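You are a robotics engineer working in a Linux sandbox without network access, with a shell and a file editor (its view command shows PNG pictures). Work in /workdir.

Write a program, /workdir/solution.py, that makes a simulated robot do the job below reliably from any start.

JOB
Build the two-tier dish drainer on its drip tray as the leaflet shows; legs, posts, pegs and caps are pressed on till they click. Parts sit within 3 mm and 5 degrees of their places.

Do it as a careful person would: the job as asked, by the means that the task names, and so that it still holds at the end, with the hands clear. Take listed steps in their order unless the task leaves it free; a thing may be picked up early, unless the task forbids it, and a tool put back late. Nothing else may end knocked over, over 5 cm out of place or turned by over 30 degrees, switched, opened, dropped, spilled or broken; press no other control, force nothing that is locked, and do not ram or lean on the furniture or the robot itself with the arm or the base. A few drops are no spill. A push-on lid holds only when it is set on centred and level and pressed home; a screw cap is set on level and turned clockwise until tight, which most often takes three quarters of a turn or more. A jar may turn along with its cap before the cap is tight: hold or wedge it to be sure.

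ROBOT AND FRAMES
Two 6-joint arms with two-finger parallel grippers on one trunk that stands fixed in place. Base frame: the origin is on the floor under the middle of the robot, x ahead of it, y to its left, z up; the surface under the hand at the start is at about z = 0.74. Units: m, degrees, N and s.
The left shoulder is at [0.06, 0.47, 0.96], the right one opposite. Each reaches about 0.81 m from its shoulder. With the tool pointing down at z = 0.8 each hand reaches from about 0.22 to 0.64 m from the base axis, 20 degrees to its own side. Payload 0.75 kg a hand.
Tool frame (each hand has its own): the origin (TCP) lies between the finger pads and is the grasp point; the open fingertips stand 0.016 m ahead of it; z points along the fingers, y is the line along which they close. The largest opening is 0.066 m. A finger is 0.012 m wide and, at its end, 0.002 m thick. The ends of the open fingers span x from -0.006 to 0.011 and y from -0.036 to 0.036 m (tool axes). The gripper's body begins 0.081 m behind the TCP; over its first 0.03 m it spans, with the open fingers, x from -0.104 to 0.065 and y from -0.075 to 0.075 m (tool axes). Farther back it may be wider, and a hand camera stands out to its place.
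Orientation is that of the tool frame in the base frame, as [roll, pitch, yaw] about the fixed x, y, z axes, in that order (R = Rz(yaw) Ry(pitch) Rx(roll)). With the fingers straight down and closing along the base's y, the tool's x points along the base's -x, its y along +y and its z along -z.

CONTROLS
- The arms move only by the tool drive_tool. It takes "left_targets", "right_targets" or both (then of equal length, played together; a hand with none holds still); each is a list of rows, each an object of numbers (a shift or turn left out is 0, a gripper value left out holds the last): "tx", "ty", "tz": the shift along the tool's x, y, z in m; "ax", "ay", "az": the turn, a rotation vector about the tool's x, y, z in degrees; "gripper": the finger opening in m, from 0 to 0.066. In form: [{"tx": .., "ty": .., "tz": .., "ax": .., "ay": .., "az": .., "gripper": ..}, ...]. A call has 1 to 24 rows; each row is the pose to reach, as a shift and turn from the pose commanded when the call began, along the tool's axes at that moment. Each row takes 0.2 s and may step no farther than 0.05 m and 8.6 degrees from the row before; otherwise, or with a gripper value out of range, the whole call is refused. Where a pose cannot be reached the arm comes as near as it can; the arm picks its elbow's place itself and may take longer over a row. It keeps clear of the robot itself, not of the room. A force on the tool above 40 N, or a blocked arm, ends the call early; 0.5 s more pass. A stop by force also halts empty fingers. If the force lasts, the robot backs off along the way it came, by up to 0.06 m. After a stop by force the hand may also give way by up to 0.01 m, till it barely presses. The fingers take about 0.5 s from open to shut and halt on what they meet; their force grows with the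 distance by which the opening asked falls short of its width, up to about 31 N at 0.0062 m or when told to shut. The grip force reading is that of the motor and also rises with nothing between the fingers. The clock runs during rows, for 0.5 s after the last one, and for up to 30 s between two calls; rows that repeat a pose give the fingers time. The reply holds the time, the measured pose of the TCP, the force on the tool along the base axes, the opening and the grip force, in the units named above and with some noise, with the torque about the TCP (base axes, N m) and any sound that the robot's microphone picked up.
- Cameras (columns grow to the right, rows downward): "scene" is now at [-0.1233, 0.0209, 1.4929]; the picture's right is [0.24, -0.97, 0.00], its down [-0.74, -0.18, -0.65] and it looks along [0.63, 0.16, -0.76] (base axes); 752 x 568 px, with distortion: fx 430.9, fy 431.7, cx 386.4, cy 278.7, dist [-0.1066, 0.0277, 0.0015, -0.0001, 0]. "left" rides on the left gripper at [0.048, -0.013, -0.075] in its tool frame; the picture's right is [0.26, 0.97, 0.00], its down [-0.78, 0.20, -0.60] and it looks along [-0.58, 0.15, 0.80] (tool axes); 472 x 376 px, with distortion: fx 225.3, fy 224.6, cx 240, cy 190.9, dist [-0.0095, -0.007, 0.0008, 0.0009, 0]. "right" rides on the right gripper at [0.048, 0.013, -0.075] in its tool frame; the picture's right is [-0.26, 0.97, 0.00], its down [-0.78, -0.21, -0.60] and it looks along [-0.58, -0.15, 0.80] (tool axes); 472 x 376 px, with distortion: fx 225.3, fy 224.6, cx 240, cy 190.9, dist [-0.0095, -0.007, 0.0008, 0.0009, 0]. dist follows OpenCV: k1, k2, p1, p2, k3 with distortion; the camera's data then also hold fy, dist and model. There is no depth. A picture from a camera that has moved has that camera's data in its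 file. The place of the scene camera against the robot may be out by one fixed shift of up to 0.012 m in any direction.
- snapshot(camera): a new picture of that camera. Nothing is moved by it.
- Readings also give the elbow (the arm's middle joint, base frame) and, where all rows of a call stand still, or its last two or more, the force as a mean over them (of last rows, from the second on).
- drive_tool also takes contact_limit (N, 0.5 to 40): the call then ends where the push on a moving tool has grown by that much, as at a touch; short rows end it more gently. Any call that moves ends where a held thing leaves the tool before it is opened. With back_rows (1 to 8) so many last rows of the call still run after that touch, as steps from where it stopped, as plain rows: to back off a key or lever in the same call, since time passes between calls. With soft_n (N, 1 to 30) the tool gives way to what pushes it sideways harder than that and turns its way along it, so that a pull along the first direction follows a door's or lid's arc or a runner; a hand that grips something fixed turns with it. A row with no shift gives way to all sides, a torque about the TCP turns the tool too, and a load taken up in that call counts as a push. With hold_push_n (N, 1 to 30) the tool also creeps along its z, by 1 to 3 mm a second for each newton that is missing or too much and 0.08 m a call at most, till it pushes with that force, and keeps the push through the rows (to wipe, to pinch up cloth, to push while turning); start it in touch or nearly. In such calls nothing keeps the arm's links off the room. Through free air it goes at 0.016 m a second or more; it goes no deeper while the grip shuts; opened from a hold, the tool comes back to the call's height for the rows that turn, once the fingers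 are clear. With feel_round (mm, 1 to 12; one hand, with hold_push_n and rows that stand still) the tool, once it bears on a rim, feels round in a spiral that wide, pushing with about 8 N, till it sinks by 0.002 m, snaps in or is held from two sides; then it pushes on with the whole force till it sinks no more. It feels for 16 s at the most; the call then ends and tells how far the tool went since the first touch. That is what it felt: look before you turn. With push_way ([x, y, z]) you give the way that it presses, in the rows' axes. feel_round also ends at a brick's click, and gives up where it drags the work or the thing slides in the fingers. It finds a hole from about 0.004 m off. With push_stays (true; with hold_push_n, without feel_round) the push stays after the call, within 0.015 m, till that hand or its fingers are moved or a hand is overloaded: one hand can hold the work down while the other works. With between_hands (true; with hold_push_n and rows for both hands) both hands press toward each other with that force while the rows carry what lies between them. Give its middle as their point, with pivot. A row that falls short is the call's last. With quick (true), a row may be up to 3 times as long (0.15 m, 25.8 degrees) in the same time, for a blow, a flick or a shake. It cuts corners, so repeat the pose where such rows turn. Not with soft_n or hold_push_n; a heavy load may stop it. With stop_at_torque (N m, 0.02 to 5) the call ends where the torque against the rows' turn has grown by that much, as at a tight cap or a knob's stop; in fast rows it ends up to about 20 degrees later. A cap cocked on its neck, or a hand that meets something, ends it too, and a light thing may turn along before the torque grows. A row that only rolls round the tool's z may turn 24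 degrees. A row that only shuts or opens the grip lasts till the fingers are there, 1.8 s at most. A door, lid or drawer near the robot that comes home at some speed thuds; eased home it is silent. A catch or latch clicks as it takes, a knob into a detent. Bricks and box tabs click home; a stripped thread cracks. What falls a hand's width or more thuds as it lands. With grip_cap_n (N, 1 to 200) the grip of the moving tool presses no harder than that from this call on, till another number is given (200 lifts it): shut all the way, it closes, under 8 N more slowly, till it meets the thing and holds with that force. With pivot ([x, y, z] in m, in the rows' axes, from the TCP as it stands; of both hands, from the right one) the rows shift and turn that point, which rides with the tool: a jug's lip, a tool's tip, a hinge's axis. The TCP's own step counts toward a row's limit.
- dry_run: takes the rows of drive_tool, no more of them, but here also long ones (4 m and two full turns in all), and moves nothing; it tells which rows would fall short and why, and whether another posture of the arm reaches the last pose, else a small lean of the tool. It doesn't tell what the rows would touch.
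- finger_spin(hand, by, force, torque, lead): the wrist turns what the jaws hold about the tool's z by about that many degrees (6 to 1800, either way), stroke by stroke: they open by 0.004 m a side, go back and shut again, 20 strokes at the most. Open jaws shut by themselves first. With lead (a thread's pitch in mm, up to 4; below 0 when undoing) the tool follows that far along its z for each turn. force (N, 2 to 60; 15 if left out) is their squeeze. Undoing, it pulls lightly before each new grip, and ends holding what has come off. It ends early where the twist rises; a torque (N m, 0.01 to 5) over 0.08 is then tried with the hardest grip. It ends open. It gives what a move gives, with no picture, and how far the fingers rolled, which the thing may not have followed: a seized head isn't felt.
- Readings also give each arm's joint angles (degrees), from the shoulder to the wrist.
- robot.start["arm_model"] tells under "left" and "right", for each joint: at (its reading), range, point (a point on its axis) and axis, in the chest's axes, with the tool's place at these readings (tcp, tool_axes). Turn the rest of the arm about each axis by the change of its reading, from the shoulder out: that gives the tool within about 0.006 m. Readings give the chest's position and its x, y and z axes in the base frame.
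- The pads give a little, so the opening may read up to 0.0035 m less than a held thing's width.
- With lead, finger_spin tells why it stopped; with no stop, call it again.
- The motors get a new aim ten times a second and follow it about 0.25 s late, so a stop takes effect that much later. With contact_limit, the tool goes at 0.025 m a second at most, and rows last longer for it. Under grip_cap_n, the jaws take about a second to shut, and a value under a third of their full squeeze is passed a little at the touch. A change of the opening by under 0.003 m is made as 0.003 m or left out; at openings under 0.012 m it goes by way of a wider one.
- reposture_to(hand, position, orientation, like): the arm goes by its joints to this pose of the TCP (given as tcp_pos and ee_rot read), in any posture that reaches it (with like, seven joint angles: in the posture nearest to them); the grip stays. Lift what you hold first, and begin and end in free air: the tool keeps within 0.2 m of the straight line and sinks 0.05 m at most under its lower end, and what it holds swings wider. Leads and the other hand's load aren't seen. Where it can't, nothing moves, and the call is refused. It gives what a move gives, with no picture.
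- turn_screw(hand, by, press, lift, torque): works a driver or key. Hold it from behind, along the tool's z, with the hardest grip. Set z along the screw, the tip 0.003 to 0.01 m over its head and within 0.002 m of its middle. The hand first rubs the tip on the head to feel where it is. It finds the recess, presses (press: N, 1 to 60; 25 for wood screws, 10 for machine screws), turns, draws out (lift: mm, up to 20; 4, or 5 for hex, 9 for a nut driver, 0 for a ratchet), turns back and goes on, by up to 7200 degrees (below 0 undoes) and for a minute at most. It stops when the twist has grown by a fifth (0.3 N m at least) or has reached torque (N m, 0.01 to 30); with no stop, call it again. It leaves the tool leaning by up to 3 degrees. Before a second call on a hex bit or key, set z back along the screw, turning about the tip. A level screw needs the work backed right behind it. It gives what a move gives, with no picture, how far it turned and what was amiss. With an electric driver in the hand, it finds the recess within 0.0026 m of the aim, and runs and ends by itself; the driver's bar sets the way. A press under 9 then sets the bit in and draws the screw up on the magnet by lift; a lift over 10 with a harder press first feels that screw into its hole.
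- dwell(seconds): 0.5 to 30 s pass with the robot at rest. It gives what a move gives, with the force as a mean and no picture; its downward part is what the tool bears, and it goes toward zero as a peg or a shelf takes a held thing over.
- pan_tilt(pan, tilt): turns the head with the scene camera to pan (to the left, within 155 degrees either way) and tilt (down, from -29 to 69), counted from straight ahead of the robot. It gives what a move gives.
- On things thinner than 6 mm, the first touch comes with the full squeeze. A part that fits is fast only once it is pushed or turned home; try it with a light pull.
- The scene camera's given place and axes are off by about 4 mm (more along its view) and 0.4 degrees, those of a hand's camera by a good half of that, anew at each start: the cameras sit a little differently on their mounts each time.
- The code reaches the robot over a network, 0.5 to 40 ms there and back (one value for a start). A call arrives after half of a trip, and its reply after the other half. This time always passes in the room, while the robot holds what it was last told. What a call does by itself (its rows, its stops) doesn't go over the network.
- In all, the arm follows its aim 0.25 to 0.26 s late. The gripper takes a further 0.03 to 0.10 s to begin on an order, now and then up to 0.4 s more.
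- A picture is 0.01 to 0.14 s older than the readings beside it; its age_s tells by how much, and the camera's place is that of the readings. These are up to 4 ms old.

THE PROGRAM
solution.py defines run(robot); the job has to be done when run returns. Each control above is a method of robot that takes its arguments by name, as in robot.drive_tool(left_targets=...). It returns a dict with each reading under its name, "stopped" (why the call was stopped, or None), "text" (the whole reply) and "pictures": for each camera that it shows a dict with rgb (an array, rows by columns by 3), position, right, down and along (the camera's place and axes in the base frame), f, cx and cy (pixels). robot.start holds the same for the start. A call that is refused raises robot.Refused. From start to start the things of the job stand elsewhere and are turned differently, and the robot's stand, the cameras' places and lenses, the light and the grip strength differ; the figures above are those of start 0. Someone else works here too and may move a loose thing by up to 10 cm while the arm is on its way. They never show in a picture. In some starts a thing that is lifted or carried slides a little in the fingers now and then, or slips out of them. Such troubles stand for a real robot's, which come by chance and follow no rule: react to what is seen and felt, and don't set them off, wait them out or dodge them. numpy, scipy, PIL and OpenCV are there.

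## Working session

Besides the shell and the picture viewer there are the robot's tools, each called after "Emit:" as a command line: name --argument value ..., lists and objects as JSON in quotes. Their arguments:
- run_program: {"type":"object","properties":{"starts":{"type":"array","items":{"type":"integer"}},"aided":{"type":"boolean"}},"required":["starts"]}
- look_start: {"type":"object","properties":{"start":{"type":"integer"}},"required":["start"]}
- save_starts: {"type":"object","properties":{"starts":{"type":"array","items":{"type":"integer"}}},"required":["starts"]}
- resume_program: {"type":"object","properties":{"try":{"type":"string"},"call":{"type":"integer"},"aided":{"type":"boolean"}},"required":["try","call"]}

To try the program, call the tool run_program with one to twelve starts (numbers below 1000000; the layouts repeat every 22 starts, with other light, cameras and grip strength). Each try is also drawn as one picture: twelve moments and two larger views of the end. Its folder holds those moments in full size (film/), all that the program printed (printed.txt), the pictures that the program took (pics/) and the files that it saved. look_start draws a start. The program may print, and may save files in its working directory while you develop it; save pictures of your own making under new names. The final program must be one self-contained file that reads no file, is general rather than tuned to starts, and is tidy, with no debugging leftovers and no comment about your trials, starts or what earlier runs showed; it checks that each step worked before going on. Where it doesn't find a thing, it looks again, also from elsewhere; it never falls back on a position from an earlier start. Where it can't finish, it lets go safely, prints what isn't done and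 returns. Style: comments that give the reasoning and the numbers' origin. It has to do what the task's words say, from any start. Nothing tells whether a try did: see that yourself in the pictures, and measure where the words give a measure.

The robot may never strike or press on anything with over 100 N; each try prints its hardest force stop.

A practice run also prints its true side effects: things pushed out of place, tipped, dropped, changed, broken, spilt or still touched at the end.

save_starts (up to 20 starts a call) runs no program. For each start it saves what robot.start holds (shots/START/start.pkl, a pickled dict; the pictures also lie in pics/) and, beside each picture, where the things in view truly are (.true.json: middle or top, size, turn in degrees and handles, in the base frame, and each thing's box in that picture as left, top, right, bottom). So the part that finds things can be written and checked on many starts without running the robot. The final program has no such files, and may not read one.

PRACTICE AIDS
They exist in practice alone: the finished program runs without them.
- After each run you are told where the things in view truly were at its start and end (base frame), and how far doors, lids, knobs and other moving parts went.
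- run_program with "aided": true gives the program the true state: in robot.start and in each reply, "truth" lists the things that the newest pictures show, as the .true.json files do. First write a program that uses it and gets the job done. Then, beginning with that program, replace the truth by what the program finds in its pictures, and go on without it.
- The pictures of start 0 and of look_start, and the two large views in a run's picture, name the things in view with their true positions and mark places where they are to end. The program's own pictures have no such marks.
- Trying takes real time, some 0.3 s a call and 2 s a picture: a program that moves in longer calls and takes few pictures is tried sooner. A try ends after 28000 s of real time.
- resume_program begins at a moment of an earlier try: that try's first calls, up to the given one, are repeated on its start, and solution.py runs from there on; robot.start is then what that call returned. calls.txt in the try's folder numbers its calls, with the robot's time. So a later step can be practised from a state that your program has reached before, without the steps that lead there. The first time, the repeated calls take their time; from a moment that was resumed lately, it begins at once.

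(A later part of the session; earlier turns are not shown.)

```bash
cd /workdir; wc -l src/*; cat src/h_search.py
```

```text
   112 src/a_geometry.py
   199 src/b_shapes.py
   202 src/c_vision.py
   290 src/d_arm.py
    65 src/e_calibration.py
   137 src/f_world.py
   123 src/g_grasps.py
   252 src/h_search.py
   128 src/i_plans.py
   236 src/j_eyes.py
   212 src/k_hands.py
   183 src/l_job.py
  2139 total
# ---------------------------------------------------------------- finding things by colour

BOARD = 8 * MM   # the posts come standing on a board this thick
STANDING = ("post", "cap", "cup")   # how the parts come; legs and pegs come lying
FLOORS = {"tray": TRAY_FLOOR * MM, "plate tier": 20 * MM, "glass tier": 5 * MM}   # where a fallen part lies
DIP = {"peg": 4.5, "cup": -2.4}   # degrees by which a tapered part's axis sinks when it lies


def ramp(x, zero, one):
    return np.clip((x - zero) / (one - zero), 0, 1)


def colours(view):
    """How much each pixel looks like each kind of thing (0 to 1).

    Colours count as logarithms of ratios to the wooden table's, which takes out the camera's
    cast and the light's strength. Against it, red and blue are at (-0.12, 0.21) in greys, at
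    (-0.26, 0.29) in the blue parts and at (-0.4, 0.12) in the green table; a paler camera shrinks all alike.
    """
    rgb = cv2.GaussianBlur(view.rgb.astype(np.float32), (0, 0), 0.5) + 12
    r, g, b = np.moveaxis(rgb, 2, 0)
    warm = (r > 1.05 * g) & (r < 1.35 * g) & (b < 0.88 * g) & (b > 0.6 * g) & (g > 80)
    ratio = np.log(rgb / (np.median(rgb[warm], 0) if warm.mean() > 0.02 else np.float32([198, 171, 136])))
    red, light, blue = ratio[..., 0] - ratio[..., 1], ratio[..., 1], ratio[..., 2] - ratio[..., 1]
    teal = ramp(red + blue, -0.2, -0.5) * ramp(red, -0.1, -0.3)
    bluish = ramp(red + 0.72 * blue, 0.01, -0.035) * ramp(blue + 0.4 * red, 0.05, 0.12)
    grey = ramp(blue, 0.06, 0.15) * ramp(red, -0.32, -0.22) * ramp(red, 0.15, 0.0)
    warm = ramp(np.abs(blue), 0.13, 0.08) * ramp(red, -0.12, -0.07) * ramp(red, 0.4, 0.3)
    paint = {"peg": ramp(blue, -0.15, -0.42) * ramp(red, 0.35, 0.2), "cap": teal, "post": bluish * (1 - teal),
             "leg": ramp(light, -0.15, -0.6) * np.maximum(grey, ramp(light, -0.8, -1.1)) * (1 - teal) * (1 - 0.6 * bluish),
             "tray": grey, "glass tier": grey * ramp(light, -0.5, -0.1),
             "wood": warm * ramp(light, -1.3, -1.0),
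             "green": ramp(np.abs(red + 0.4), 0.2, 0.15) * ramp(blue, 0.22, 0.17) * ramp(light, -0.8, -0.6)}
    paint["cup"], paint["plate tier"] = paint["cap"], paint["post"]
    for kind in ("plate tier", "glass tier"):   # the table shows between the slats
        paint[kind] = cv2.morphologyEx(paint[kind], cv2.MORPH_CLOSE, np.ones((7, 7), np.uint8))
    return paint


def is_round(kind):
    return not len(SHAPES[kind].boxes)


def at_rest(kind, R, floor=TABLE):
    """The pose with this orientation that stands on the floor, with its middle over the origin."""
    shape = SHAPES[kind]
    middle = R @ (shape.low + shape.high) / 2
    return pose((-middle[0], -middle[1], floor - (shape.corners @ R[2]).min()), R)


def attitudes(kind, step=15):
    """The ways in which a part can rest, the usual one first; each with its yaws, `step` degrees apart."""
    if not is_round(kind):
        return [turn("z", np.arange(0, 180, step))]
    standing, lying = np.eye(3)[None], turn("z", np.arange(0, 360, step)) @ turn("y", 90 + DIP.get(kind, 0))
    return [standing, lying] if kind in STANDING else [lying, standing]


def reversed_of(thing):
    """The same outline, end for end."""
    R = turn("x" if is_round(thing.kind) and abs(thing.pose[2, 2]) > 0.5 else "z", 180) @ thing.pose[:3, :3]
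    return Thing(thing.kind, pose(thing.middle - R @ (thing.shape.low + thing.shape.high) / 2, R))


def about(thing_pose, point, shift, degrees):
    """Covariance, in a thing's own axes, of deviations (mm) along the outer axes about an outer point."""
    return spread_of(np.multiply(shift, MM), degrees, inv(thing_pose) @ pose(point))


def blockers(view, things):
    return [(t.shape, inv(view.pose) @ t.pose) for t in things
            if angle(t.middle - view.pose[:3, 3], view.pose[:3, 2]) < 75 or not is_round(t.kind)]


def silhouette(view, thing, margin=0):
    """(window of the picture, share of each pixel in it that the thing covers); drawn three times as fine."""
    T = inv(view.pose) @ thing.pose
    pieces = [view.project(apply(T, piece)) for piece in
              (thing.shape.pieces if is_round(thing.kind) else [thing.shape.corners])]
    size = view.free.shape[::-1]
    low = np.clip(np.vstack(pieces).min(0) - margin - 1, 0, np.subtract(size, 1)).astype(int)
    high = np.clip(np.vstack(pieces).max(0) + margin + 2, low + 1, size).astype(int)
    fine = np.zeros(3 * (high - low)[::-1], np.uint8)
    for piece in pieces:
        cv2.fillConvexPoly(fine, cv2.convexHull(np.clip(3 * (piece - low) + 1, -9000, 9000).round().astype(np.int32)), 255)
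    cover = cv2.resize(fine, tuple(high - low), interpolation=cv2.INTER_AREA).astype(np.float32) / 255
    return np.s_[low[1]:high[1], low[0]:high[0]], cover


def covered(view, things, margin):
    """The pixels that these things may cover."""
    mask = np.zeros(view.free.shape, np.uint8)
    for thing in things:
        if apply(inv(view.pose), thing.middle)[2] > 0.02:
            window, cover = silhouette(view, thing)
            mask[window] |= cover > 0.3
    return cv2.dilate(mask, np.ones((2 * margin + 1,) * 2, np.uint8)) > 0


def stencil(view, thing):
    """Weights that give the mean inside a thing's outline less the mean on a band round it."""
    band = max(2, int(view.focal[0] * 6 * MM / length(thing.middle - view.pose[:3, 3])))
    window, inside = silhouette(view, thing, band + 1)
    ring = cv2.dilate(inside, np.ones((2 * band + 1,) * 2, np.uint8)) - inside
    return window, inside / max(inside.sum(), 1), ring / max(ring.sum(), 1)


class Search:
    """Looks for parts in one picture: by colour and outline first, then by their edges."""

    def __init__(self, view):
        self.view, self.paint = view, colours(view)

    def likeness(self, thing, hidden):
        """(share in sight, its colour inside less that round it, share of table round it)."""
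        window, inside, ring = stencil(self.view, thing)
        seen, paint = ~hidden[window] & (self.view.free[window] > 0), self.paint[thing.kind][window]
        table = np.maximum(self.paint["wood"][window], 0.6 * self.paint["green"][window])
        inside, ring = inside * seen, ring * seen
        mean = lambda values, weights: (values * weights).sum() / (weights.sum() + 1e-3)
        return inside.sum(), mean(paint, inside) - mean(paint, ring), mean(table, ring)

    def patches(self, kind, hidden, floor, allowed):
        """For each patch of this kind's colour and each attitude: (attitude, thing that fits it best)."""
        view, shape = self.view, SHAPES[kind]
        paint = self.paint[kind] * ~hidden * view.free
        scale = view.focal[0] / max(1.3 * (view.pose[2, 3] - floor), 0.1)   # pixels per metre, roughly
        width, reach = scale * 2 * shape.high[1], int(scale * 0.4 * (shape.high - shape.low).max()) + 3
        blurred = cv2.GaussianBlur(paint, (0, 0), width / 3)
        v, u = np.nonzero((blurred > 0.15) & (blurred == cv2.dilate(blurred, np.ones((int(width) | 1,) * 2, np.uint8))))
        # What is hidden speaks neither for nor much against a part.
        padded = cv2.copyMakeBorder(np.where(hidden | (view.free == 0), np.float32(0.3), paint), *[reach] * 4,
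                                    cv2.BORDER_CONSTANT, value=0.3)

        def put(R, pixel):
            T = at_rest(kind, R, floor + BOARD * (kind == "post" and R[2, 2] > 0.9 and floor == TABLE))
            return Thing(kind, shifted(T, view.on_level(pixel, Thing(kind, T).middle[2])[0] * (1, 1, 0)))

        def matched(R, pixel):
            (rows, columns), inside, ring = stencil(view, put(R, pixel))
            scores = cv2.matchTemplate(padded[rows.start:rows.stop + 2 * reach, columns.start:columns.stop + 2 * reach],
                                       inside - ring, cv2.TM_CCORR)
            # The outline has to keep the patch's own pixel inside, or it would jump to a neighbour.
            u, v = pixel - (columns.start, rows.start)
            keeps = np.pad(inside, reach)[v:v + 2 * reach + 1, u:u + 2 * reach + 1][::-1, ::-1] > 0
            _, score, _, where = cv2.minMaxLoc(scores, keeps.astype(np.uint8))
            return score, put(R, pixel + where - reach)

        peaks = [p for p in np.c_[u, v][np.argsort(-blurred[v, u])] if allowed(put(np.eye(3), p).middle)]
        return [(i, max((matched(R, peak) for R in yaws), key=lambda m: m[0])[1])
                for peak in peaks[:40] for i, yaws in enumerate(attitudes(kind))]

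    def refit(self, thing, others, shift, yaw, rise=0.8, flipped=False):
        """(share of its edges found, thing) for one that may be off by so much (mm, degrees) or end for end.

        A standing part is tried on its head only if it may have `flipped`.
        """
        view, hidden, fitted = self.view, covered(self.view, others, 1), []
        for way in [thing] + [reversed_of(thing)] * bool(thing.pose[2, 2] < 0.5 or thing.kind == "tray" or flipped):
            spread = about(way.pose, way.middle, (shift, shift, rise), (0.5, 0.5, yaw))
            fit = view.fit([(way.shape, np.eye(4))], inv(view.pose) @ way.pose, spread, blockers(view, others))
            seen = Thing(way.kind, view.pose @ fit.pose)
            # An upright cap scores 0.3 and more over its reverse; on its head it rocks, and both score alike.
            lead = way.lead + 0.15 * (way.pose[2, 2] < -0.5)
            fitted.append((fit.share + 2 * self.likeness(seen, hidden)[1] + lead, fit.share, seen))
        score, share, seen = max(fitted, key=lambda f: f[0])
        seen.lead = score - min(f[0] for f in fitted)
        return share, seen

    def misses(self, thing, others):
        """Whether the thing's place is in sight and does not show it."""
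        seen, colour, _ = self.likeness(thing, covered(self.view, others, 1))
        return seen > 0.6 and colour < 0.2

    def candidates(self, kind, count, known, doubted, support):
        """[(score, thing)] for parts of this kind that rest on the table (support None), the tray or a tier."""
        floor = TABLE if support is None else support.pose[2, 3] + FLOORS[support.kind]
        above = [t for t in known if support is None or (t is not support and t.middle[2] > floor)]
        hidden = covered(self.view, above, 1)

        def allowed(point):
            if support is None:
                return EDGE - 0.02 < point[0] < 0.93 and abs(point[1]) < 0.8
            return (np.abs(apply(inv(support.pose), point)) < support.shape.high)[:2].all()

        def merit(thing, attitude):
            seen, colour, table = self.likeness(thing, hidden)
            # Posts and tiers may stand before anything; small things before a leaflet are its drawings.
            fits = ramp(table, 0.25, 0.6) if support is None and kind in ("leg", "cap", "peg") else 1
            doubts = sum(t.kind == kind and length(t.middle - thing.middle) < 0.012 for t in doubted)
            # From one side a standing part looks much like one that lies pointing away: the usual way wins.
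            return colour * fits * ramp(seen, 0, 0.4) - 0.2 * attitude - 0.25 * doubts

        rated = [(merit(thing, i), i, thing) for i, thing in self.patches(kind, hidden, floor, allowed)]
        tried, fitted = [], []
        for score, attitude, thing in sorted(rated, key=lambda r: -r[0]):
            if score > 0.1 and len(tried) < 2 * count + 2 and all(length(thing.middle - t) > 0.008 for t in tried):
                tried.append(thing.middle)
                share, thing = self.refit(thing, above, 3 if is_round(kind) else 9, 6)
                # The studs and shadows of a support lend edges, and nothing lies inside another thing.
                sunk = World(known).distance(apply(thing.pose, SKINS[kind])).min() < -4 * MM
                fitted.append((merit(thing, attitude) + share - 0.1 * (support is not None) - 0.2 * sunk, thing))
        return fitted

    def find(self, kind, count, known, doubted=(), supports=()):
        """Up to `count` parts of this kind besides the known things, on the table or on these supports."""
        fitted = [c for support in (None, *supports) for c in self.candidates(kind, count, known, doubted, support)]
        found = []
        for score, thing in sorted(fitted, key=lambda f: -f[0]):
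            # True parts score 1 to 1.6, other things up to 0.8.
            if score > 0.87 and len(found) < count and self.likeness(thing, covered(self.view, found, 0))[0] > 0.6:
                found.append(Thing(kind, thing.pose))
        return found


class Clutter:
    """All else on the table (leaflets, towel, other kits), from one picture of the scene camera.

    The picture has no depth. Wherever it does not show the table, a column is taken to stand,
    as high as the picture allows; 0.34 m at most, which is over the leaflets' tops.
    """
    CELL, LOW, SIZE = 0.008, np.array([0.2, -0.9, TABLE]), (90, 226, 50)

    def __init__(self, search, things):
        view, paint = search.view, search.paint
        explained = covered(view, things, 2) | (view.free == 0)
        odd = (np.maximum(paint["wood"], paint["green"]) < 0.4) & ~explained
        # Blurred rims and the seam between the tables drop out; a leaflet's drawings are filled in.
        odd = ndimage.binary_closing(ndimage.binary_opening(odd, np.ones((5, 5))), np.ones((13, 13)))
        cells = self.LOW + self.CELL * np.moveaxis(np.indices(self.SIZE), 0, -1)
        u, v = np.moveaxis(view.project(apply(inv(view.pose), cells.reshape(-1, 3))), -1, 0)

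        def at(picture):
            return ndimage.map_coordinates(np.uint8(picture), [v, u], order=0).reshape(self.SIZE) > 0

        on_table = cells[..., 0, 0] > EDGE + 0.02
        heights = np.cumprod(at(odd | explained), 2).sum(2) * self.CELL * at(odd)[..., 0] * on_table
        # A leaflet goes on behind a cup that hides its foot.
        heights = np.minimum(ndimage.grey_closing(heights, (1, 11)), 0.34)
        for post in things:
            if post.kind == "post":   # their board is the table's colour; it is 0.045 m wide, the posts 0.058 m apart
                heights = np.maximum(heights, BOARD * (length((cells[:, :, 0] - post.middle)[..., :2]) < 0.036))
        solid = cells[..., 2] - TABLE < 1.01 * heights[..., None]
        self.gaps = np.minimum(ndimage.distance_transform_edt(~solid) * self.CELL, FAR)
        self.bare = at((paint["wood"] > 0.4) | explained)[..., 0] & (cells[..., 0, 0] > EDGE)

    def distance(self, points):
        cells = np.maximum((points - self.LOW) / self.CELL, (-9, -9, 0)).T
        return ndimage.map_coordinates(self.gaps, cells, order=1, cval=FAR) - 1 * MM

    def over_wood(self, points):
        return ndimage.map_coordinates(np.uint8(self.bare), ((points - self.LOW) / self.CELL).T[:2], order=0) > 0
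```

```bash
cd /workdir; cat src/j_eyes.py
```

```text
# ---------------------------------------------------------------- looking and moving

class Eyes:
    """Keeps the calibration and the things' places up to date, and moves the arms among them."""

    def __init__(self, robot):
        self.robot, self.pan = robot, None
        self.arms = [Arm(robot, "left"), Arm(robot, "right")]
        self.clutter = None
        self.troubled = set()   # the kinds of which a part may have fallen
        self.forget()

    def forget(self):
        self.calibration = Calibration(self.arms)
        self.loose = []
        self.doubted = []   # what a closer look did not bear out
        self.built = []     # these count from the tray

    @property
    def drainer(self):
        return [Thing(part.kind, self.calibration.tray @ part.pose) for part in self.built]

    @property
    def world(self):
        return World(self.loose + self.drainer, self.clutter)

    def missing(self, kind):
        held = [arm.load for arm in self.arms if arm.load is not None]
        return len(STEPS[kind]) - sum(t.kind == kind for t in self.loose + self.built + held)

    def travel(self, arm, goal, opening=None):
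        """Takes the arm to these joints, with the other one out of the way."""
        for other in self.arms:
            if other is not arm:
                self.park(other)
        self.drive(arm, goal, opening)

    def drive(self, arm, goal, opening=None):
        """The less room there is, the slower; a load is carried gently."""
        width = arm.opening if opening is None else max(opening, arm.opening)
        for (spare, pace), strays in itertools.product(((0.022, 1.0), (0.010, 0.5), (0.003, 0.25)), (0, 200)):
            way = route(arm, self.world, arm.q, goal, width, spare, strays)
            if way is not None:
                # The arm runs 0.25 s late and would cut corners, so it halts at each.
                return arm.follow(np.repeat(way, 2, 0)[:-1], opening, min(pace, 1 if arm.load is None else 0.4))
        raise Trouble(f"there is no way for the {arm.name} arm")

    def park(self, arm):
        """Out to the arm's own side, clear of the other arm and of the scene camera's view; a load stays over the table."""
        x, y, outward = (0.2, 0.66, 55) if arm.load is None else (0.4, 0.5, 5)
        goal = arm.joints(pose((x, y * arm.side, 1.05), turn("z", outward * arm.side) @ DOWN))
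        if np.abs(arm.q - goal).max() > 8:
            self.drive(arm, goal)

    def viewpoints(self, arm, targets, random):
        """Safe postures from which the hand camera sees one of these points each, from 0.19 to 0.36 m."""
        count, outward = len(targets), heading(targets - arm.origin)
        R = (turn("z", outward + random.uniform(-75, 75, count)) @ turn("y", random.uniform(-55, 5, count))
             @ DOWN @ turn("z", random.uniform(-140, 140, count)))
        # The camera aims with the part of its picture that lies beside the fingers.
        sight = arm.eye[:3, 3] + random.uniform(0.19, 0.36, (count, 1)) * unit((-0.35, 0.1 * arm.side, 1))
        q = arm.joints(pose(targets - (R @ sight[..., None])[..., 0], R))
        q = q[arm.room(q) > 8]
        return q[(self.world.slack(arm, q, WIDE, coarse=True) > 0.02) & (arm.tool_at(q)[:, 2, 3] > TABLE + 0.1)][:120]

    # ---- the drainer

    def fit_drainer(self, view, camera, play, in_the_way, tries=8):
        """Fits what is built so far to a picture; a fit that agrees with the calibration refines it."""
        expected, _, spread = self.calibration.expect(camera, play)
        fit = view.fit([(part.shape, part.pose) for part in self.built], expected, 2.25 * spread,
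                       blockers(view, in_the_way), tries)
        # Right fits find 0.6 to 0.8 of the edges, wrong ones about 0.2.
        fit.good = fit.share > 0.45 and fit.count > 60 and self.calibration.surprise(camera, play, fit) < 45
        if fit.good:
            self.calibration.surprise(camera, play, fit, update=True)
            view.pose = camera()
        return fit

    def see_drainer(self, arm, view):
        """The fit of the drainer in this hand's picture."""
        held = [] if arm.load is None else [Thing(arm.load.kind, arm.tool @ arm.load.pose)]
        return self.fit_drainer(view, lambda: arm.camera, self.calibration.play(arm.tool), self.loose + held,
                                40 if arm.views < 2 else 8)

    def calibrate(self, arm):
        """Looks at the tray from those postures that tell most about the arm's errors."""
        cal, random = self.calibration, np.random.default_rng(arm.looks)
        q = self.viewpoints(arm, apply(cal.tray, random.uniform(-1, 1, (1500, 3)) * (0.08, 0.03, 0)), random)
        slopes = [cal.slope(lambda: inv(arm.tool_at(r + arm.errors[:6]) @ arm.eye) @ cal.tray)[1] for r in q]
        plays = [cal.play(T) for T in arm.tool_at(q)]
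        failed, left = 0, list(range(len(q)))
        while arm.views < VIEWS:
            if failed == 3 or not left:
                self.forget()   # the tray has been moved, or an earlier fit was wrong
                raise Trouble(f"the {arm.name} camera does not find the tray")
            gains = np.array([np.linalg.slogdet(np.eye(6) + np.linalg.solve(plays[i], slopes[i] @ cal.spread @ slopes[i].T))[1]
                              for i in left])
            # Until one picture has been fitted the hand may be centimetres off, so it stays high.
            merit = gains - np.abs(q[left] - arm.q).max(1) / 200 if arm.views else arm.tool_at(q[left])[:, 2, 3]
            self.travel(arm, q[left.pop(np.argmax(merit))], WIDE)
            good = self.see_drainer(arm, arm.look()).good
            arm.views, failed = arm.views + good, failed + (not good)

    # ---- the table

    def scene(self, pan):
        """A picture of the scene camera, with the arms masked; the drainer is found in it anew."""
        if pan != self.pan:
            self.robot.pan_tilt(pan=pan, tilt=52)   # at this tilt it sees both edges of the table
            self.pan = pan
        view = View(self.robot.snapshot(camera="scene")["pictures"]["scene"])
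        given, cal = view.pose, self.calibration
        view.pose = cal.scene_camera(given)
        for arm in self.arms:
            for hull in arm.hulls():
                view.cover(apply(inv(view.pose), hull))

        def fitted():
            return self.fit_drainer(view, lambda: cal.scene_camera(given), spread_of(0.7 * MM, 0.15), self.loose)

        fit = fitted() if self.built else None
        if fit is None or not fit.good and fit.count > 200:
            tray = self.find_tray(view)
            if tray is not None:
                self.built = self.built or [Thing("tray", np.eye(4))]
                cal.place[:] = *tray[:2, 3], heading(tray[:3, 0])
                cal.loosen_tray(0.01, 2)
                fitted()
        return view

    def find_tray(self, view):
        """The tray's pose: bare by its colour, built upon by a wide search round where it stood."""
        if len(self.built) < 6:
            found = Search(view).find("tray", 1, [])
            return found[0].pose if found else None
        fit = view.fit([(part.shape, part.pose) for part in self.built], inv(view.pose) @ self.calibration.tray,
                       spread_of((0.04, 0.04, 0.001), (0.2, 0.2, 8)), tries=30)
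        return view.pose @ fit.pose if fit.share > 0.5 else None

    def take_stock(self, search):
        """Strikes out the loose things that a picture shows to be gone, and looks for all that are missing."""
        self.loose = [t for t in self.loose if not search.misses(t, self.world.without(t).things)]
        things = self.drainer
        # The large and gaudy things come first, so that no dark corner of theirs passes for a leg.
        for kind in ("plate tier", "glass tier", "cup", "post", "peg", "cap", "leg"):
            if self.missing(kind):
                supports = [t for t in things if t.kind in FLOORS and is_round(kind)]   # a part may have fallen on them
                self.loose += search.find(kind, self.missing(kind), self.loose + things, self.doubted, supports)

    def survey(self):
        """Looks the table over with the arms out of the way, turning the head if something is missing."""
        for arm in self.arms:
            self.park(arm)
        searches = []
        for pan in (0, 25, -25):
            search = Search(self.scene(pan))
            if self.built:
                searches.append(search)
                self.take_stock(search)
                if not any(map(self.missing, STEPS)):
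                    break
        if not searches:
            raise Trouble("the tray is not to be seen")
        if len(self.built) == 1:   # later the drainer hides too much
            self.clutter = Clutter(searches[0], self.loose + self.drainer)

    def search_closely(self, looks):
        """Looks for what is missing with the hand cameras, first where the scene camera cannot see."""
        if not any(map(self.missing, STEPS)):
            return
        spots = grid(np.arange(EDGE, 0.8, 0.02), np.arange(-0.7, 0.71, 0.02), [TABLE + 0.01])
        spots = spots[self.world.distance(spots) > 5 * MM]
        tops = [apply(t.pose, grid((-0.1, 0, 0.1), (-0.05, 0.05), [0.03])) for t in self.drainer if t.kind in FLOORS]
        spots = np.vstack([spots] + tops)

        def in_sight(view, camera):
            seen = view.shows(apply(inv(camera), spots))
            for t in self.world.things:
                seen[seen] = ~t.shape.hides(apply(inv(t.pose), camera[:3, 3]), apply(inv(t.pose), spots[seen]), 3 * MM)
            return seen

        view, choices = self.scene(0), []
        worth = np.where(in_sight(view, view.pose), 1.0, 30.0)
        worth[-sum(map(len, tops)):] = 30.0
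        for arm in self.arms:
            random = np.random.default_rng(arm.looks)
            arm.grip(WIDE)
            view = arm.look()
            for q in self.viewpoints(arm, random.choice(spots, 1500, p=worth / worth.sum()), random):
                camera = arm.tool_at(q) @ arm.eye
                choices.append((arm, q, in_sight(view, camera) & (length(spots - camera[:3, 3]) < 0.42)))
        for _ in range(looks):
            if not any(map(self.missing, STEPS)):
                break
            arm, q, seen = max(choices, key=lambda choice: worth @ choice[2])
            worth[seen] /= 10
            self.travel(arm, q)
            self.take_stock(Search(arm.look()))

    # ---- close looks

    def see_loose(self, arm, thing):
        """Finds a loose thing near where it is thought to be."""
        search = Search(arm.look())
        # A post may stand on its board or beside it, and a fallen part lies on ribs or slats.
        exact = thing.kind != "post" and apply(thing.pose, thing.shape.corners)[:, 2].min() < TABLE + 3 * MM
        flipped = thing.kind in self.troubled and thing.kind in ("cap", "cup")
        share, seen = search.refit(thing, self.world.without(thing).things, 5, 8, 0.8 if exact else 4, flipped)
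        # Right fits find 0.6 to 0.95 of the edges; a tier that is off by a slat finds half of them.
        if share < (0.48 if is_round(thing.kind) else 0.58) or search.misses(seen, []):
            self.loose.remove(thing)
            self.doubted.append(thing)
            raise Trouble(f"the {thing.kind} is not where it was")
        thing.pose, thing.lead = seen.pose, seen.lead

    def see_load(self, arm, view):
        """Finds the held part, and tells whether it did. Between flat pads it can slide and swivel."""
        load, in_the_way = arm.load, blockers(view, self.drainer)

        def fitted(swivel, slide):
            T = pose(PAD, turn("y", swivel)) @ pose(-PAD) @ load.pose
            spread = about(T, PAD, (slide, 0.7, slide), (1.2, slide + 1, 1.2))
            return view.fit([(load.shape, np.eye(4))], inv(arm.eye) @ T, spread, in_the_way)

        def merit(other):   # seen from its end, a part fits nearly as well 10 mm farther off
            slid = length(apply(arm.eye @ other.pose @ inv(load.pose), PAD) - PAD)
            return other.share * ramp(other.count, 20, 60) - 0.01 * slid / MM + 0.08 * (other is fit)

        fit = fitted(0, 2)
        if fit.share < 0.65:
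            swivels = range(-120, 121, 15) if is_round(load.kind) else (-15, 0, 15)
            fit = max([fit] + [fitted(swivel, 5) for swivel in swivels], key=merit)
        if fit.share > 0.35:
            load.pose = arm.eye @ fit.pose
        return fit.share > 0.35
```

```bash
cd /workdir; cat src/k_hands.py src/l_job.py
```

```text
# ---------------------------------------------------------------- handling

class Hands(Eyes):
    """Takes parts, puts them down and fits them."""

    def best_tool(self, arm, world, tools, width, pressing=False):
        costs = np.minimum(*(rate(arm, world, tools, width, pressing, give) + 8 * give for give in (0, 1)))
        costs += np.nan_to_num(np.abs(arm.joints(tools) - arm.q).max(1)) / 400
        if not np.isfinite(costs.min()):
            raise Trouble(f"the {arm.name} hand has no room")
        return tools[np.argmin(costs)]

    def clear_of(self, arm, tool, thing):
        """The tool raised until the fingertips are well above the thing."""
        return arm.raised(tool, max(apply(thing.pose, thing.shape.corners)[:, 2].max() + 0.03 - tool[2, 3], HOVER))

    def close_on(self, arm, thing, grasp, width):
        """Looks at a thing from above, and closes the fingers at the best of these poses in its frame."""
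        for look in range(4):
            tool = self.best_tool(arm, self.world.without(thing), thing.pose @ grasp, width)
            above = self.clear_of(arm, tool, thing)
            off = to_six(inv(above) @ arm.tool)
            if look and length(off[:3]) < 8 * MM and length(off[3:]) < 6 * DEG:
                break
            self.travel(arm, arm.joints(above), min(width + CLEAR, WIDE))
            self.see_loose(arm, thing)
        arm.settle(shifted(above, -0.008 * UP), 1.4 * MM)
        self.loose.remove(thing)   # if anything goes wrong from here on, it has to be found anew
        arm.slide(tool)
        if arm.settle(tool, 1.6 * MM) > 5 * MM:
            raise Trouble(f"the {arm.name} hand does not get down to the {thing.kind}")
        arm.grip(0)
        return tool

    def take(self, arm, thing, k):
        grasps = GRASPS[thing.kind]
        width = grasps.widths[k]
        tool = self.close_on(arm, thing, grasps.poses[k], width)
        if not max(width - 6 * MM, width / 2) < arm.opening < width + 4 * MM:
            self.let_go(arm, thing, width)
            raise Trouble(f"the fingers did not close on the {thing.kind} as they should")
        # The jaws have squared and centred the part; along them it lies as it lay.
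        off = (apply(inv(arm.tool) @ tool, PAD) - PAD) * (1, 0, 1)
        arm.load, arm.source = Thing(thing.kind, shifted(inv(tool) @ thing.pose, off)), thing.pose
        arm.slide(arm.raised(arm.tool, HOVER))
        self.check_load(arm, arm.look())

    def check_load(self, arm, view):
        if not self.see_load(arm, view):
            raise Trouble(f"the {arm.load.kind} is not seen in the fingers")

    def let_go(self, arm, thing, width):
        arm.load = None
        arm.grip(min(width + CLEAR, WIDE))
        arm.slide(self.clear_of(arm, arm.tool, thing))

    def twist(self, thing, arm, tools, width):
        """Turns a lying thing where it lies; it has to be found anew afterwards."""
        self.close_on(arm, thing, tools[:1], width)
        if arm.opening < GRASPS[thing.kind].widths[0] + 4 * MM:
            arm.slide(shifted(thing.pose @ tools[1], 1 * MM * UP))
        self.let_go(arm, thing, arm.opening + CLEAR)

    def bring_over(self, arm, T, pressing=False):
        """Carries the load to above pose T; returns the tool's pose for the load at T, and a picture."""
        for _ in range(3):
            held = arm.load.pose
            tools = T @ GRASPS[arm.load.kind].spins @ inv(held)
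            tool = self.best_tool(arm, self.world, tools, arm.opening + 1 * MM, pressing)
            self.travel(arm, arm.joints(shifted(tool, HOVER * UP)))
            view = arm.look()
            self.see_load(arm, view)
            if angle(held[:3, 2], arm.load.pose[:3, 2]) < 7:
                return tool, view
        raise Trouble(f"the {arm.load.kind} keeps turning in the fingers")

    def aligned(self, arm, T, near):
        """The tool's pose, nearest to `near`, that has the load at T."""
        load = arm.load.pose
        if is_round(arm.load.kind):
            R = swing(near[:3, :3] @ load[:3, 2], T[:3, 2]) @ near[:3, :3]
            return pose(T[:3, 3] - R @ load[:3, 3], R)
        return min(T @ GRASPS[arm.load.kind].spins @ inv(load), key=lambda tool: length(to_six(inv(near) @ tool)[3:]))

    def put_down(self, arm, T):
        """Rests the load on the table."""
        tool = self.aligned(arm, T, self.bring_over(arm, T)[0])
        if over_table(tool[None], arm.opening + CLEAR)[0] < -4 * MM:
            raise Trouble(f"the {arm.load.kind} has shifted in the fingers")
        arm.slide(shifted(tool, 5 * MM * UP))
        arm.settle(shifted(tool, 4 * MM * UP), 2 * MM)
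        arm.slide(tool, pace=0.12, push=-1.5 * UP)
        self.loose.append(Thing(arm.load.kind, shifted(T, (arm.tool[:3, 3] - tool[:3, 3]) * (1, 1, 0)), lead=0.4))
        self.let_go(arm, self.loose[-1], arm.opening + 1 * MM)

    def put_away(self, arm):
        """Finds a place for the load as it is held now, one from which it is easy to take again."""
        self.see_load(arm, arm.look())
        kind, world, width = arm.load.kind, self.world, arm.opening + 1 * MM
        tools = GRASPS[kind].spins @ inv(arm.load.pose)
        places = [(cost + rate(arm, None, T @ tools, width).min(), T) for cost, T in free_places(world, kind)]
        rated = [(cost + rate(arm, world, T @ tools, width).min() + holds(self.arms, world, kind, T).min(), T)
                 for cost, T in sorted(places, key=lambda p: p[0])[:20]]
        # However oddly it hangs in the fingers, with these pointing down it can be let go just over the table.
        rated += [(1e3 + cost + rate(arm, world, (T @ inv(arm.load.pose))[None], width, give=1)[0], T)
                  for cost, T in free_places(world, kind, turn("z", [-45, 45]) @ DOWN @ arm.load.pose[:3, :3])]
        self.put_down(arm, min(rated + [(1e4, arm.source)], key=lambda r: r[0])[1])

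    # ---- fitting

    def line_up(self, arm, seat):
        """Holds the load just over its spigots or ring; returns the seat's pose and the tool's for it."""
        pressed = arm.load.kind in PRESSED
        tool, first = self.bring_over(arm, self.calibration.tray @ seat, pressed)
        tray = self.calibration.tray
        for view, height, within in ((first, ENTRY + 6 * MM, 2 * MM), (None, ENTRY + 2.5 * MM, 0.9 * MM)):
            view = view or arm.look()
            self.check_load(arm, view)
            if pressed and length(apply(inv(arm.load.pose), PAD)[:2]) > 6 * MM:
                raise Trouble(f"the {arm.load.kind} has slid too far in the fingers to be pressed")
            fit = self.see_drainer(arm, view)
            if fit.good:
                tray = view.pose @ fit.pose   # as this hand sees it here, which takes out the last errors
            elif fit.count > 150:
                raise Trouble("the drainer is not where it was")
            tool = self.aligned(arm, tray @ seat, tool)
            if arm.tool[2, 3] > tool[2, 3] + height + 8 * MM:
                arm.slide(shifted(tool, height * UP))
            arm.settle(shifted(tool, height * UP), within, apply(inv(tool), (tray @ seat)[:3, 3]))
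        return tray @ seat, tool

    def height(self, arm, T):
        """How far the load is above pose T; a tier by its highest corner, which is at most twice its middle's height."""
        off = inv(T) @ arm.tool @ arm.load.pose
        if is_round(arm.load.kind):
            return off[2, 3]
        return min(apply(off, np.c_[CORNERS * MM, np.zeros(4)])[:, 2].max(), 2 * off[2, 3])

    def push(self, arm, T, tool, force):
        """Pushes the load toward T. Aimed only a little ahead, the hand is not pulled sideways by the part."""
        ahead = arm.tool[2, 3] - np.clip(self.height(arm, T), 0, 4 * MM)
        arm.slide(shifted(tool, (ahead - tool[2, 3]) * UP), pace=0.15, push=-force * UP)
        if not arm.clicked:
            self.see_load(arm, arm.look())

    def feed(self, arm, T, tool):
        """Lowers the load onto its spigots; returns the tool's pose for which it went on, or None.

        The chamfers catch it from about 1.7 mm off. If it lands on top, it is tried round about.
        """
        for offset in [np.zeros(3), *2 * MM * level(np.array([0, 180, 60, 240, 120, 300]))]:
            aim = shifted(tool, offset)
            if offset.any():
                arm.settle(shifted(aim, (ENTRY + 2.5 * MM) * UP), 1.2 * MM)
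            arm.slide(shifted(aim, (ENTRY - 4 * MM) * UP), pace=0.12)
            for force in (2, 3.5, 6, 9):
                self.push(arm, T, aim, force)
                if self.height(arm, T) < ENTRY - 5 * MM:
                    return aim
                # One that has begun to go on may bind; on top, or a tier, is not pushed any harder.
                if force > 2 and (arm.load.kind not in PRESSED or self.height(arm, T) > ENTRY - 2 * MM):
                    break
            arm.slide(shifted(aim, (ENTRY + 3 * MM) * UP), pace=0.12)
        return None

    def press(self, arm, T, tool):
        """Pushes harder and harder till the load clicks, and tells whether it did; tiers and cup are only set on."""
        pressed = arm.load.kind in PRESSED
        for force in (3, 3, 6, 9, 12, 16, 20, 25, 30) if pressed else (2, 3.5, 5):
            if arm.clicked if pressed else self.height(arm, T) < 1 * MM:
                break
            # A part can turn between the pads, and stays as it leans when it clicks: the hand sets it upright.
            lean = (arm.tool @ arm.load.pose)[:3, 2] * (1, 1, 0)
            if pressed and length(lean) > 1.2 * DEG:
                tool = shifted(tool, -0.8 * lean * max(apply(inv(arm.load.pose), PAD)[2] - 6 * MM, 0))
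            elif pressed and force == 3:
                continue
            self.push(arm, T, tool, force)
        arm.follow([arm.q], push=0 * UP)
        return arm.clicked or not pressed

    def fit_on(self, arm, seat):
        """Sets the load on its seat, presses it home and checks how it sits."""
        kind = arm.load.kind
        for _ in range(2):
            T, tool = self.line_up(arm, seat)
            arm.clicked = False
            entered = self.feed(arm, T, tool)
            if entered is not None and self.press(arm, T, entered):
                break
            arm.slide(arm.raised(tool, HOVER), pace=0.12)
        else:
            raise Trouble(f"the {kind} does not go home")
        self.built.append(Thing(kind, seat))
        self.calibration.loosen_tray(0.4 * MM, 0.1)   # the tray may have given way a little
        self.let_go(arm, Thing(kind, T), arm.opening + 1 * MM)
        self.check_seat(arm)

    def check_seat(self, arm):
        """Measures the last part against the drainer; one that is gone or sits badly counts as loose again."""
        view, part = arm.look(), self.built.pop()
        thing = Thing(part.kind, self.calibration.tray @ part.pose)
        fit = view.fit([(part.shape, np.eye(4))], inv(view.pose) @ thing.pose,
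                       spread_of((1.5 * MM, 1.5 * MM, 5 * MM), 2), blockers(view, self.drainer))
        seen = Thing(part.kind, view.pose @ fit.pose)
        if fit.share < 0.3 and fit.count > 30:
            raise Trouble(f"the {part.kind} has not stayed on its seat")
        # One sleeve on top of its spigot, or the cup on its ring, is 12 mm too high.
        if part.kind not in PRESSED and apply(inv(thing.pose) @ seen.pose, part.shape.corners * (1, 1, 0))[:, 2].max() > 5 * MM:
            self.loose.append(seen)
            raise Trouble(f"the {part.kind} does not sit right")
        self.built.append(part)
# ---------------------------------------------------------------- the job

MOVES, TROUBLES = 12, 30   # so many moves without a part being fitted, or troubles in all, end the work


class Job(Hands):
    """Goes through the leaflet's steps, and decides what is moved where."""

    def __init__(self, robot):
        super().__init__(robot)
        self.prepared = set()   # the steps for which all that they would shut in has been fetched
        self.idle = 0           # moves since a part was last fitted

    def open_seats(self, kind):
        return [seat for seat in STEPS[kind] if not any(part.pose is seat for part in self.built)]

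    def world_at(self, kind, filled=False):
        """The world as it will be when the step with this kind of part begins, or with its seats `filled`."""
        order = list(STEPS)
        earlier = order[:order.index(kind)]
        coming = [Thing(k, self.calibration.tray @ seat) for k in earlier + [kind] * filled for seat in self.open_seats(k)]
        return World([t for t in self.loose if t.kind not in earlier] + self.drainer + coming, self.clutter)

    def move(self, thing, moves, seat=None):
        """Makes the first of these moves; if it fails, grasps like that one cost more from then on."""
        arm, k, place = moves[0]
        try:
            self.take(arm, thing, k)
            if place is None:
                self.fit_on(arm, seat)
                self.idle = 0
            else:
                self.put_down(arm, place)
        except Trouble:
            arm.mishaps[thing.kind] += 0.8 * GRASPS[thing.kind].like(k)
            self.troubled.add(thing.kind)
            raise
        return True

    def turn_toward(self, transfer):
        """Turns a lying thing that no hand can take as it lies."""
        twist = transfer.twist()
        if twist is not None:
            self.twist(transfer.thing, *twist)
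            self.survey()
        return twist is not None

    def fetch_early(self, kind):
        """Frees a part that is out of reach, or a later one that the drainer would shut in; false if none."""
        for thing in self.loose:
            future, least = self.world_at(thing.kind), GRASPS[thing.kind].costs.min()
            later = Transfer(self.arms, future, thing).first.min()
            if later - least < AWKWARD:
                continue
            transfer = Transfer(self.arms, self.world, thing)
            moves = transfer.aside(future) if thing.kind != kind and transfer.first.min() < later - 0.5 else None
            if moves:
                return self.move(thing, moves)
            if not np.isfinite(transfer.first.min()) and (
                    self.turn_toward(transfer) or thing.kind != kind and later == np.inf and self.make_room(thing)):
                return True
        self.prepared.add(kind)
        return False

    def fit_next(self, kind):
        """Takes a part of this kind to a seat, or one move on the way there; false if there is no way."""
        world, tray = self.world, self.calibration.tray
        # The far seats come first: the hands would have to reach them over the near parts.
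        seats = sorted(self.open_seats(kind), key=lambda seat: -(tray @ seat)[0, 3])
        transfers = [Transfer(self.arms, world, thing) for thing in self.loose if thing.kind == kind]
        lasts = [holds(self.arms, world, kind, tray @ seat, kind in PRESSED) for seat in seats]
        costs = np.array([[min((t.first + last).min(), t.first.min() + last.min() + 2 * REGRASP, 1e3)
                           for t in transfers] for last in lasts]).reshape(len(seats), -1)
        for j, t in enumerate(transfers):   # so do the parts that the others would shut in
            later = Transfer(self.arms, self.world_at(kind, filled=True), t.thing).first.min()
            costs[:, j] += np.arange(len(seats)) * (min(later, 20) - min(t.first.min(), 20))
        pairs = list(zip(*linear_sum_assignment(costs)))
        for i, j in pairs + [pair for pair in np.ndindex(costs.shape) if pair not in pairs]:
            moves = transfers[j].way(lasts[i])
            if moves:
                return self.move(transfers[j].thing, moves, seats[i])
        return False

    def make_room(self, thing, seat=None):
        """Moves aside one of the loose things that keep the hands from this one, or from its seat; false if none do."""
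        def allows(world):
            if seat is not None:
                return np.isfinite(holds(self.arms, world, thing.kind, self.calibration.tray @ seat, thing.kind in PRESSED).min())
            transfer = Transfer(self.arms, world, thing)
            return np.isfinite(transfer.first.min()) or transfer.twist() is not None

        world, in_the_way = World(self.drainer, self.clutter), []
        if allows(self.world) or not allows(world):
            return False
        for other in self.loose:
            if allows(world.plus([other])):
                world = world.plus([other])
            else:
                in_the_way.append(other)
        for other in in_the_way:
            moves = Transfer(self.arms, self.world, other).aside(self.world, lambda t: allows(world.plus([t])))
            if moves:
                return self.move(other, moves)
        return False

    def advance(self, kind):
        """Makes one move toward the step with this kind of part."""
        self.idle += 1
        known = len(self.loose)
        self.take_stock(Search(self.scene(0)))
        if len(self.loose) < known or not any(t.kind == kind for t in self.loose):
            self.survey()
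            self.search_closely(8)
        blocked = [(t, seat) for t in self.loose if t.kind == kind for seat in [None] + self.open_seats(kind)]
        if not (kind not in self.prepared and self.fetch_early(kind) or self.fit_next(kind)
                or self.fetch_early(kind) or any(self.make_room(*pair) for pair in blocked)):
            self.loose, self.doubted = [t for t in self.loose if t.kind != kind], []   # they are to be found anew
            self.idle += 3
            raise Trouble(f"no {kind} can be brought to its seat")

    def draw_back(self, arm):
        """Lets go of what the fingers have closed on but not lifted, and rises clear of the work."""
        if arm.aim is None:
            arm.reset_aim()
        if arm.load is None and arm.reply[arm.name + "_finger_force"] > 8:
            arm.grip(min(arm.opening + 2 * CLEAR, WIDE))
        if arm.tool[2, 3] < TABLE + 0.27:   # the finished drainer is 0.24 m high
            arm.slide(arm.raised(arm.tool, HOVER))
        if arm.unsure:
            arm.reset_aim()

    def recover(self):
        """From wherever the arms are: hands empty and out of the way, and everything found."""
        for arm in self.arms:
            self.draw_back(arm)
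        self.survey()
        for arm in self.arms:
            if arm.load is not None:
                self.put_away(arm)
        if min(arm.views for arm in self.arms) < VIEWS:
            for arm in self.arms:
                self.calibrate(arm)
            self.loose = []   # with the scene camera calibrated too, everything is found better
            self.survey()
        self.search_closely(4)

    def undone(self):
        return {kind: len(self.open_seats(kind)) for kind in STEPS if self.open_seats(kind)}

    def build(self):
        self.recover()
        while self.undone() and self.idle < MOVES:
            self.advance(next(iter(self.undone())))

    def leave(self, arm):
        """Takes a hand out of the way, empty."""
        self.draw_back(arm)
        if arm.load is not None:
            self.put_away(arm)
        self.park(arm)

    def work(self):
        persist(self.build, TROUBLES)
        for arm in sorted(self.arms, key=lambda arm: arm.load is not None):
            persist(lambda: self.leave(arm), 3)


def persist(action, tries):
    """Begins an action anew after each trouble. A fit or plan that fails in its numbers is one too."""
    for _ in range(tries):
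        try:
            return action()
        except Exception as trouble:
            print(f"Looking the work over: {trouble}")


def run(robot):
    job = Job(robot)
    job.work()
    if job.undone():
        print("Not done: " + ", ".join(f"{count} x {kind}" for kind, count in job.undone().items()))
    else:
        print("The drainer is built: every part was seen on its seat, and all that are pressed on clicked.")
```

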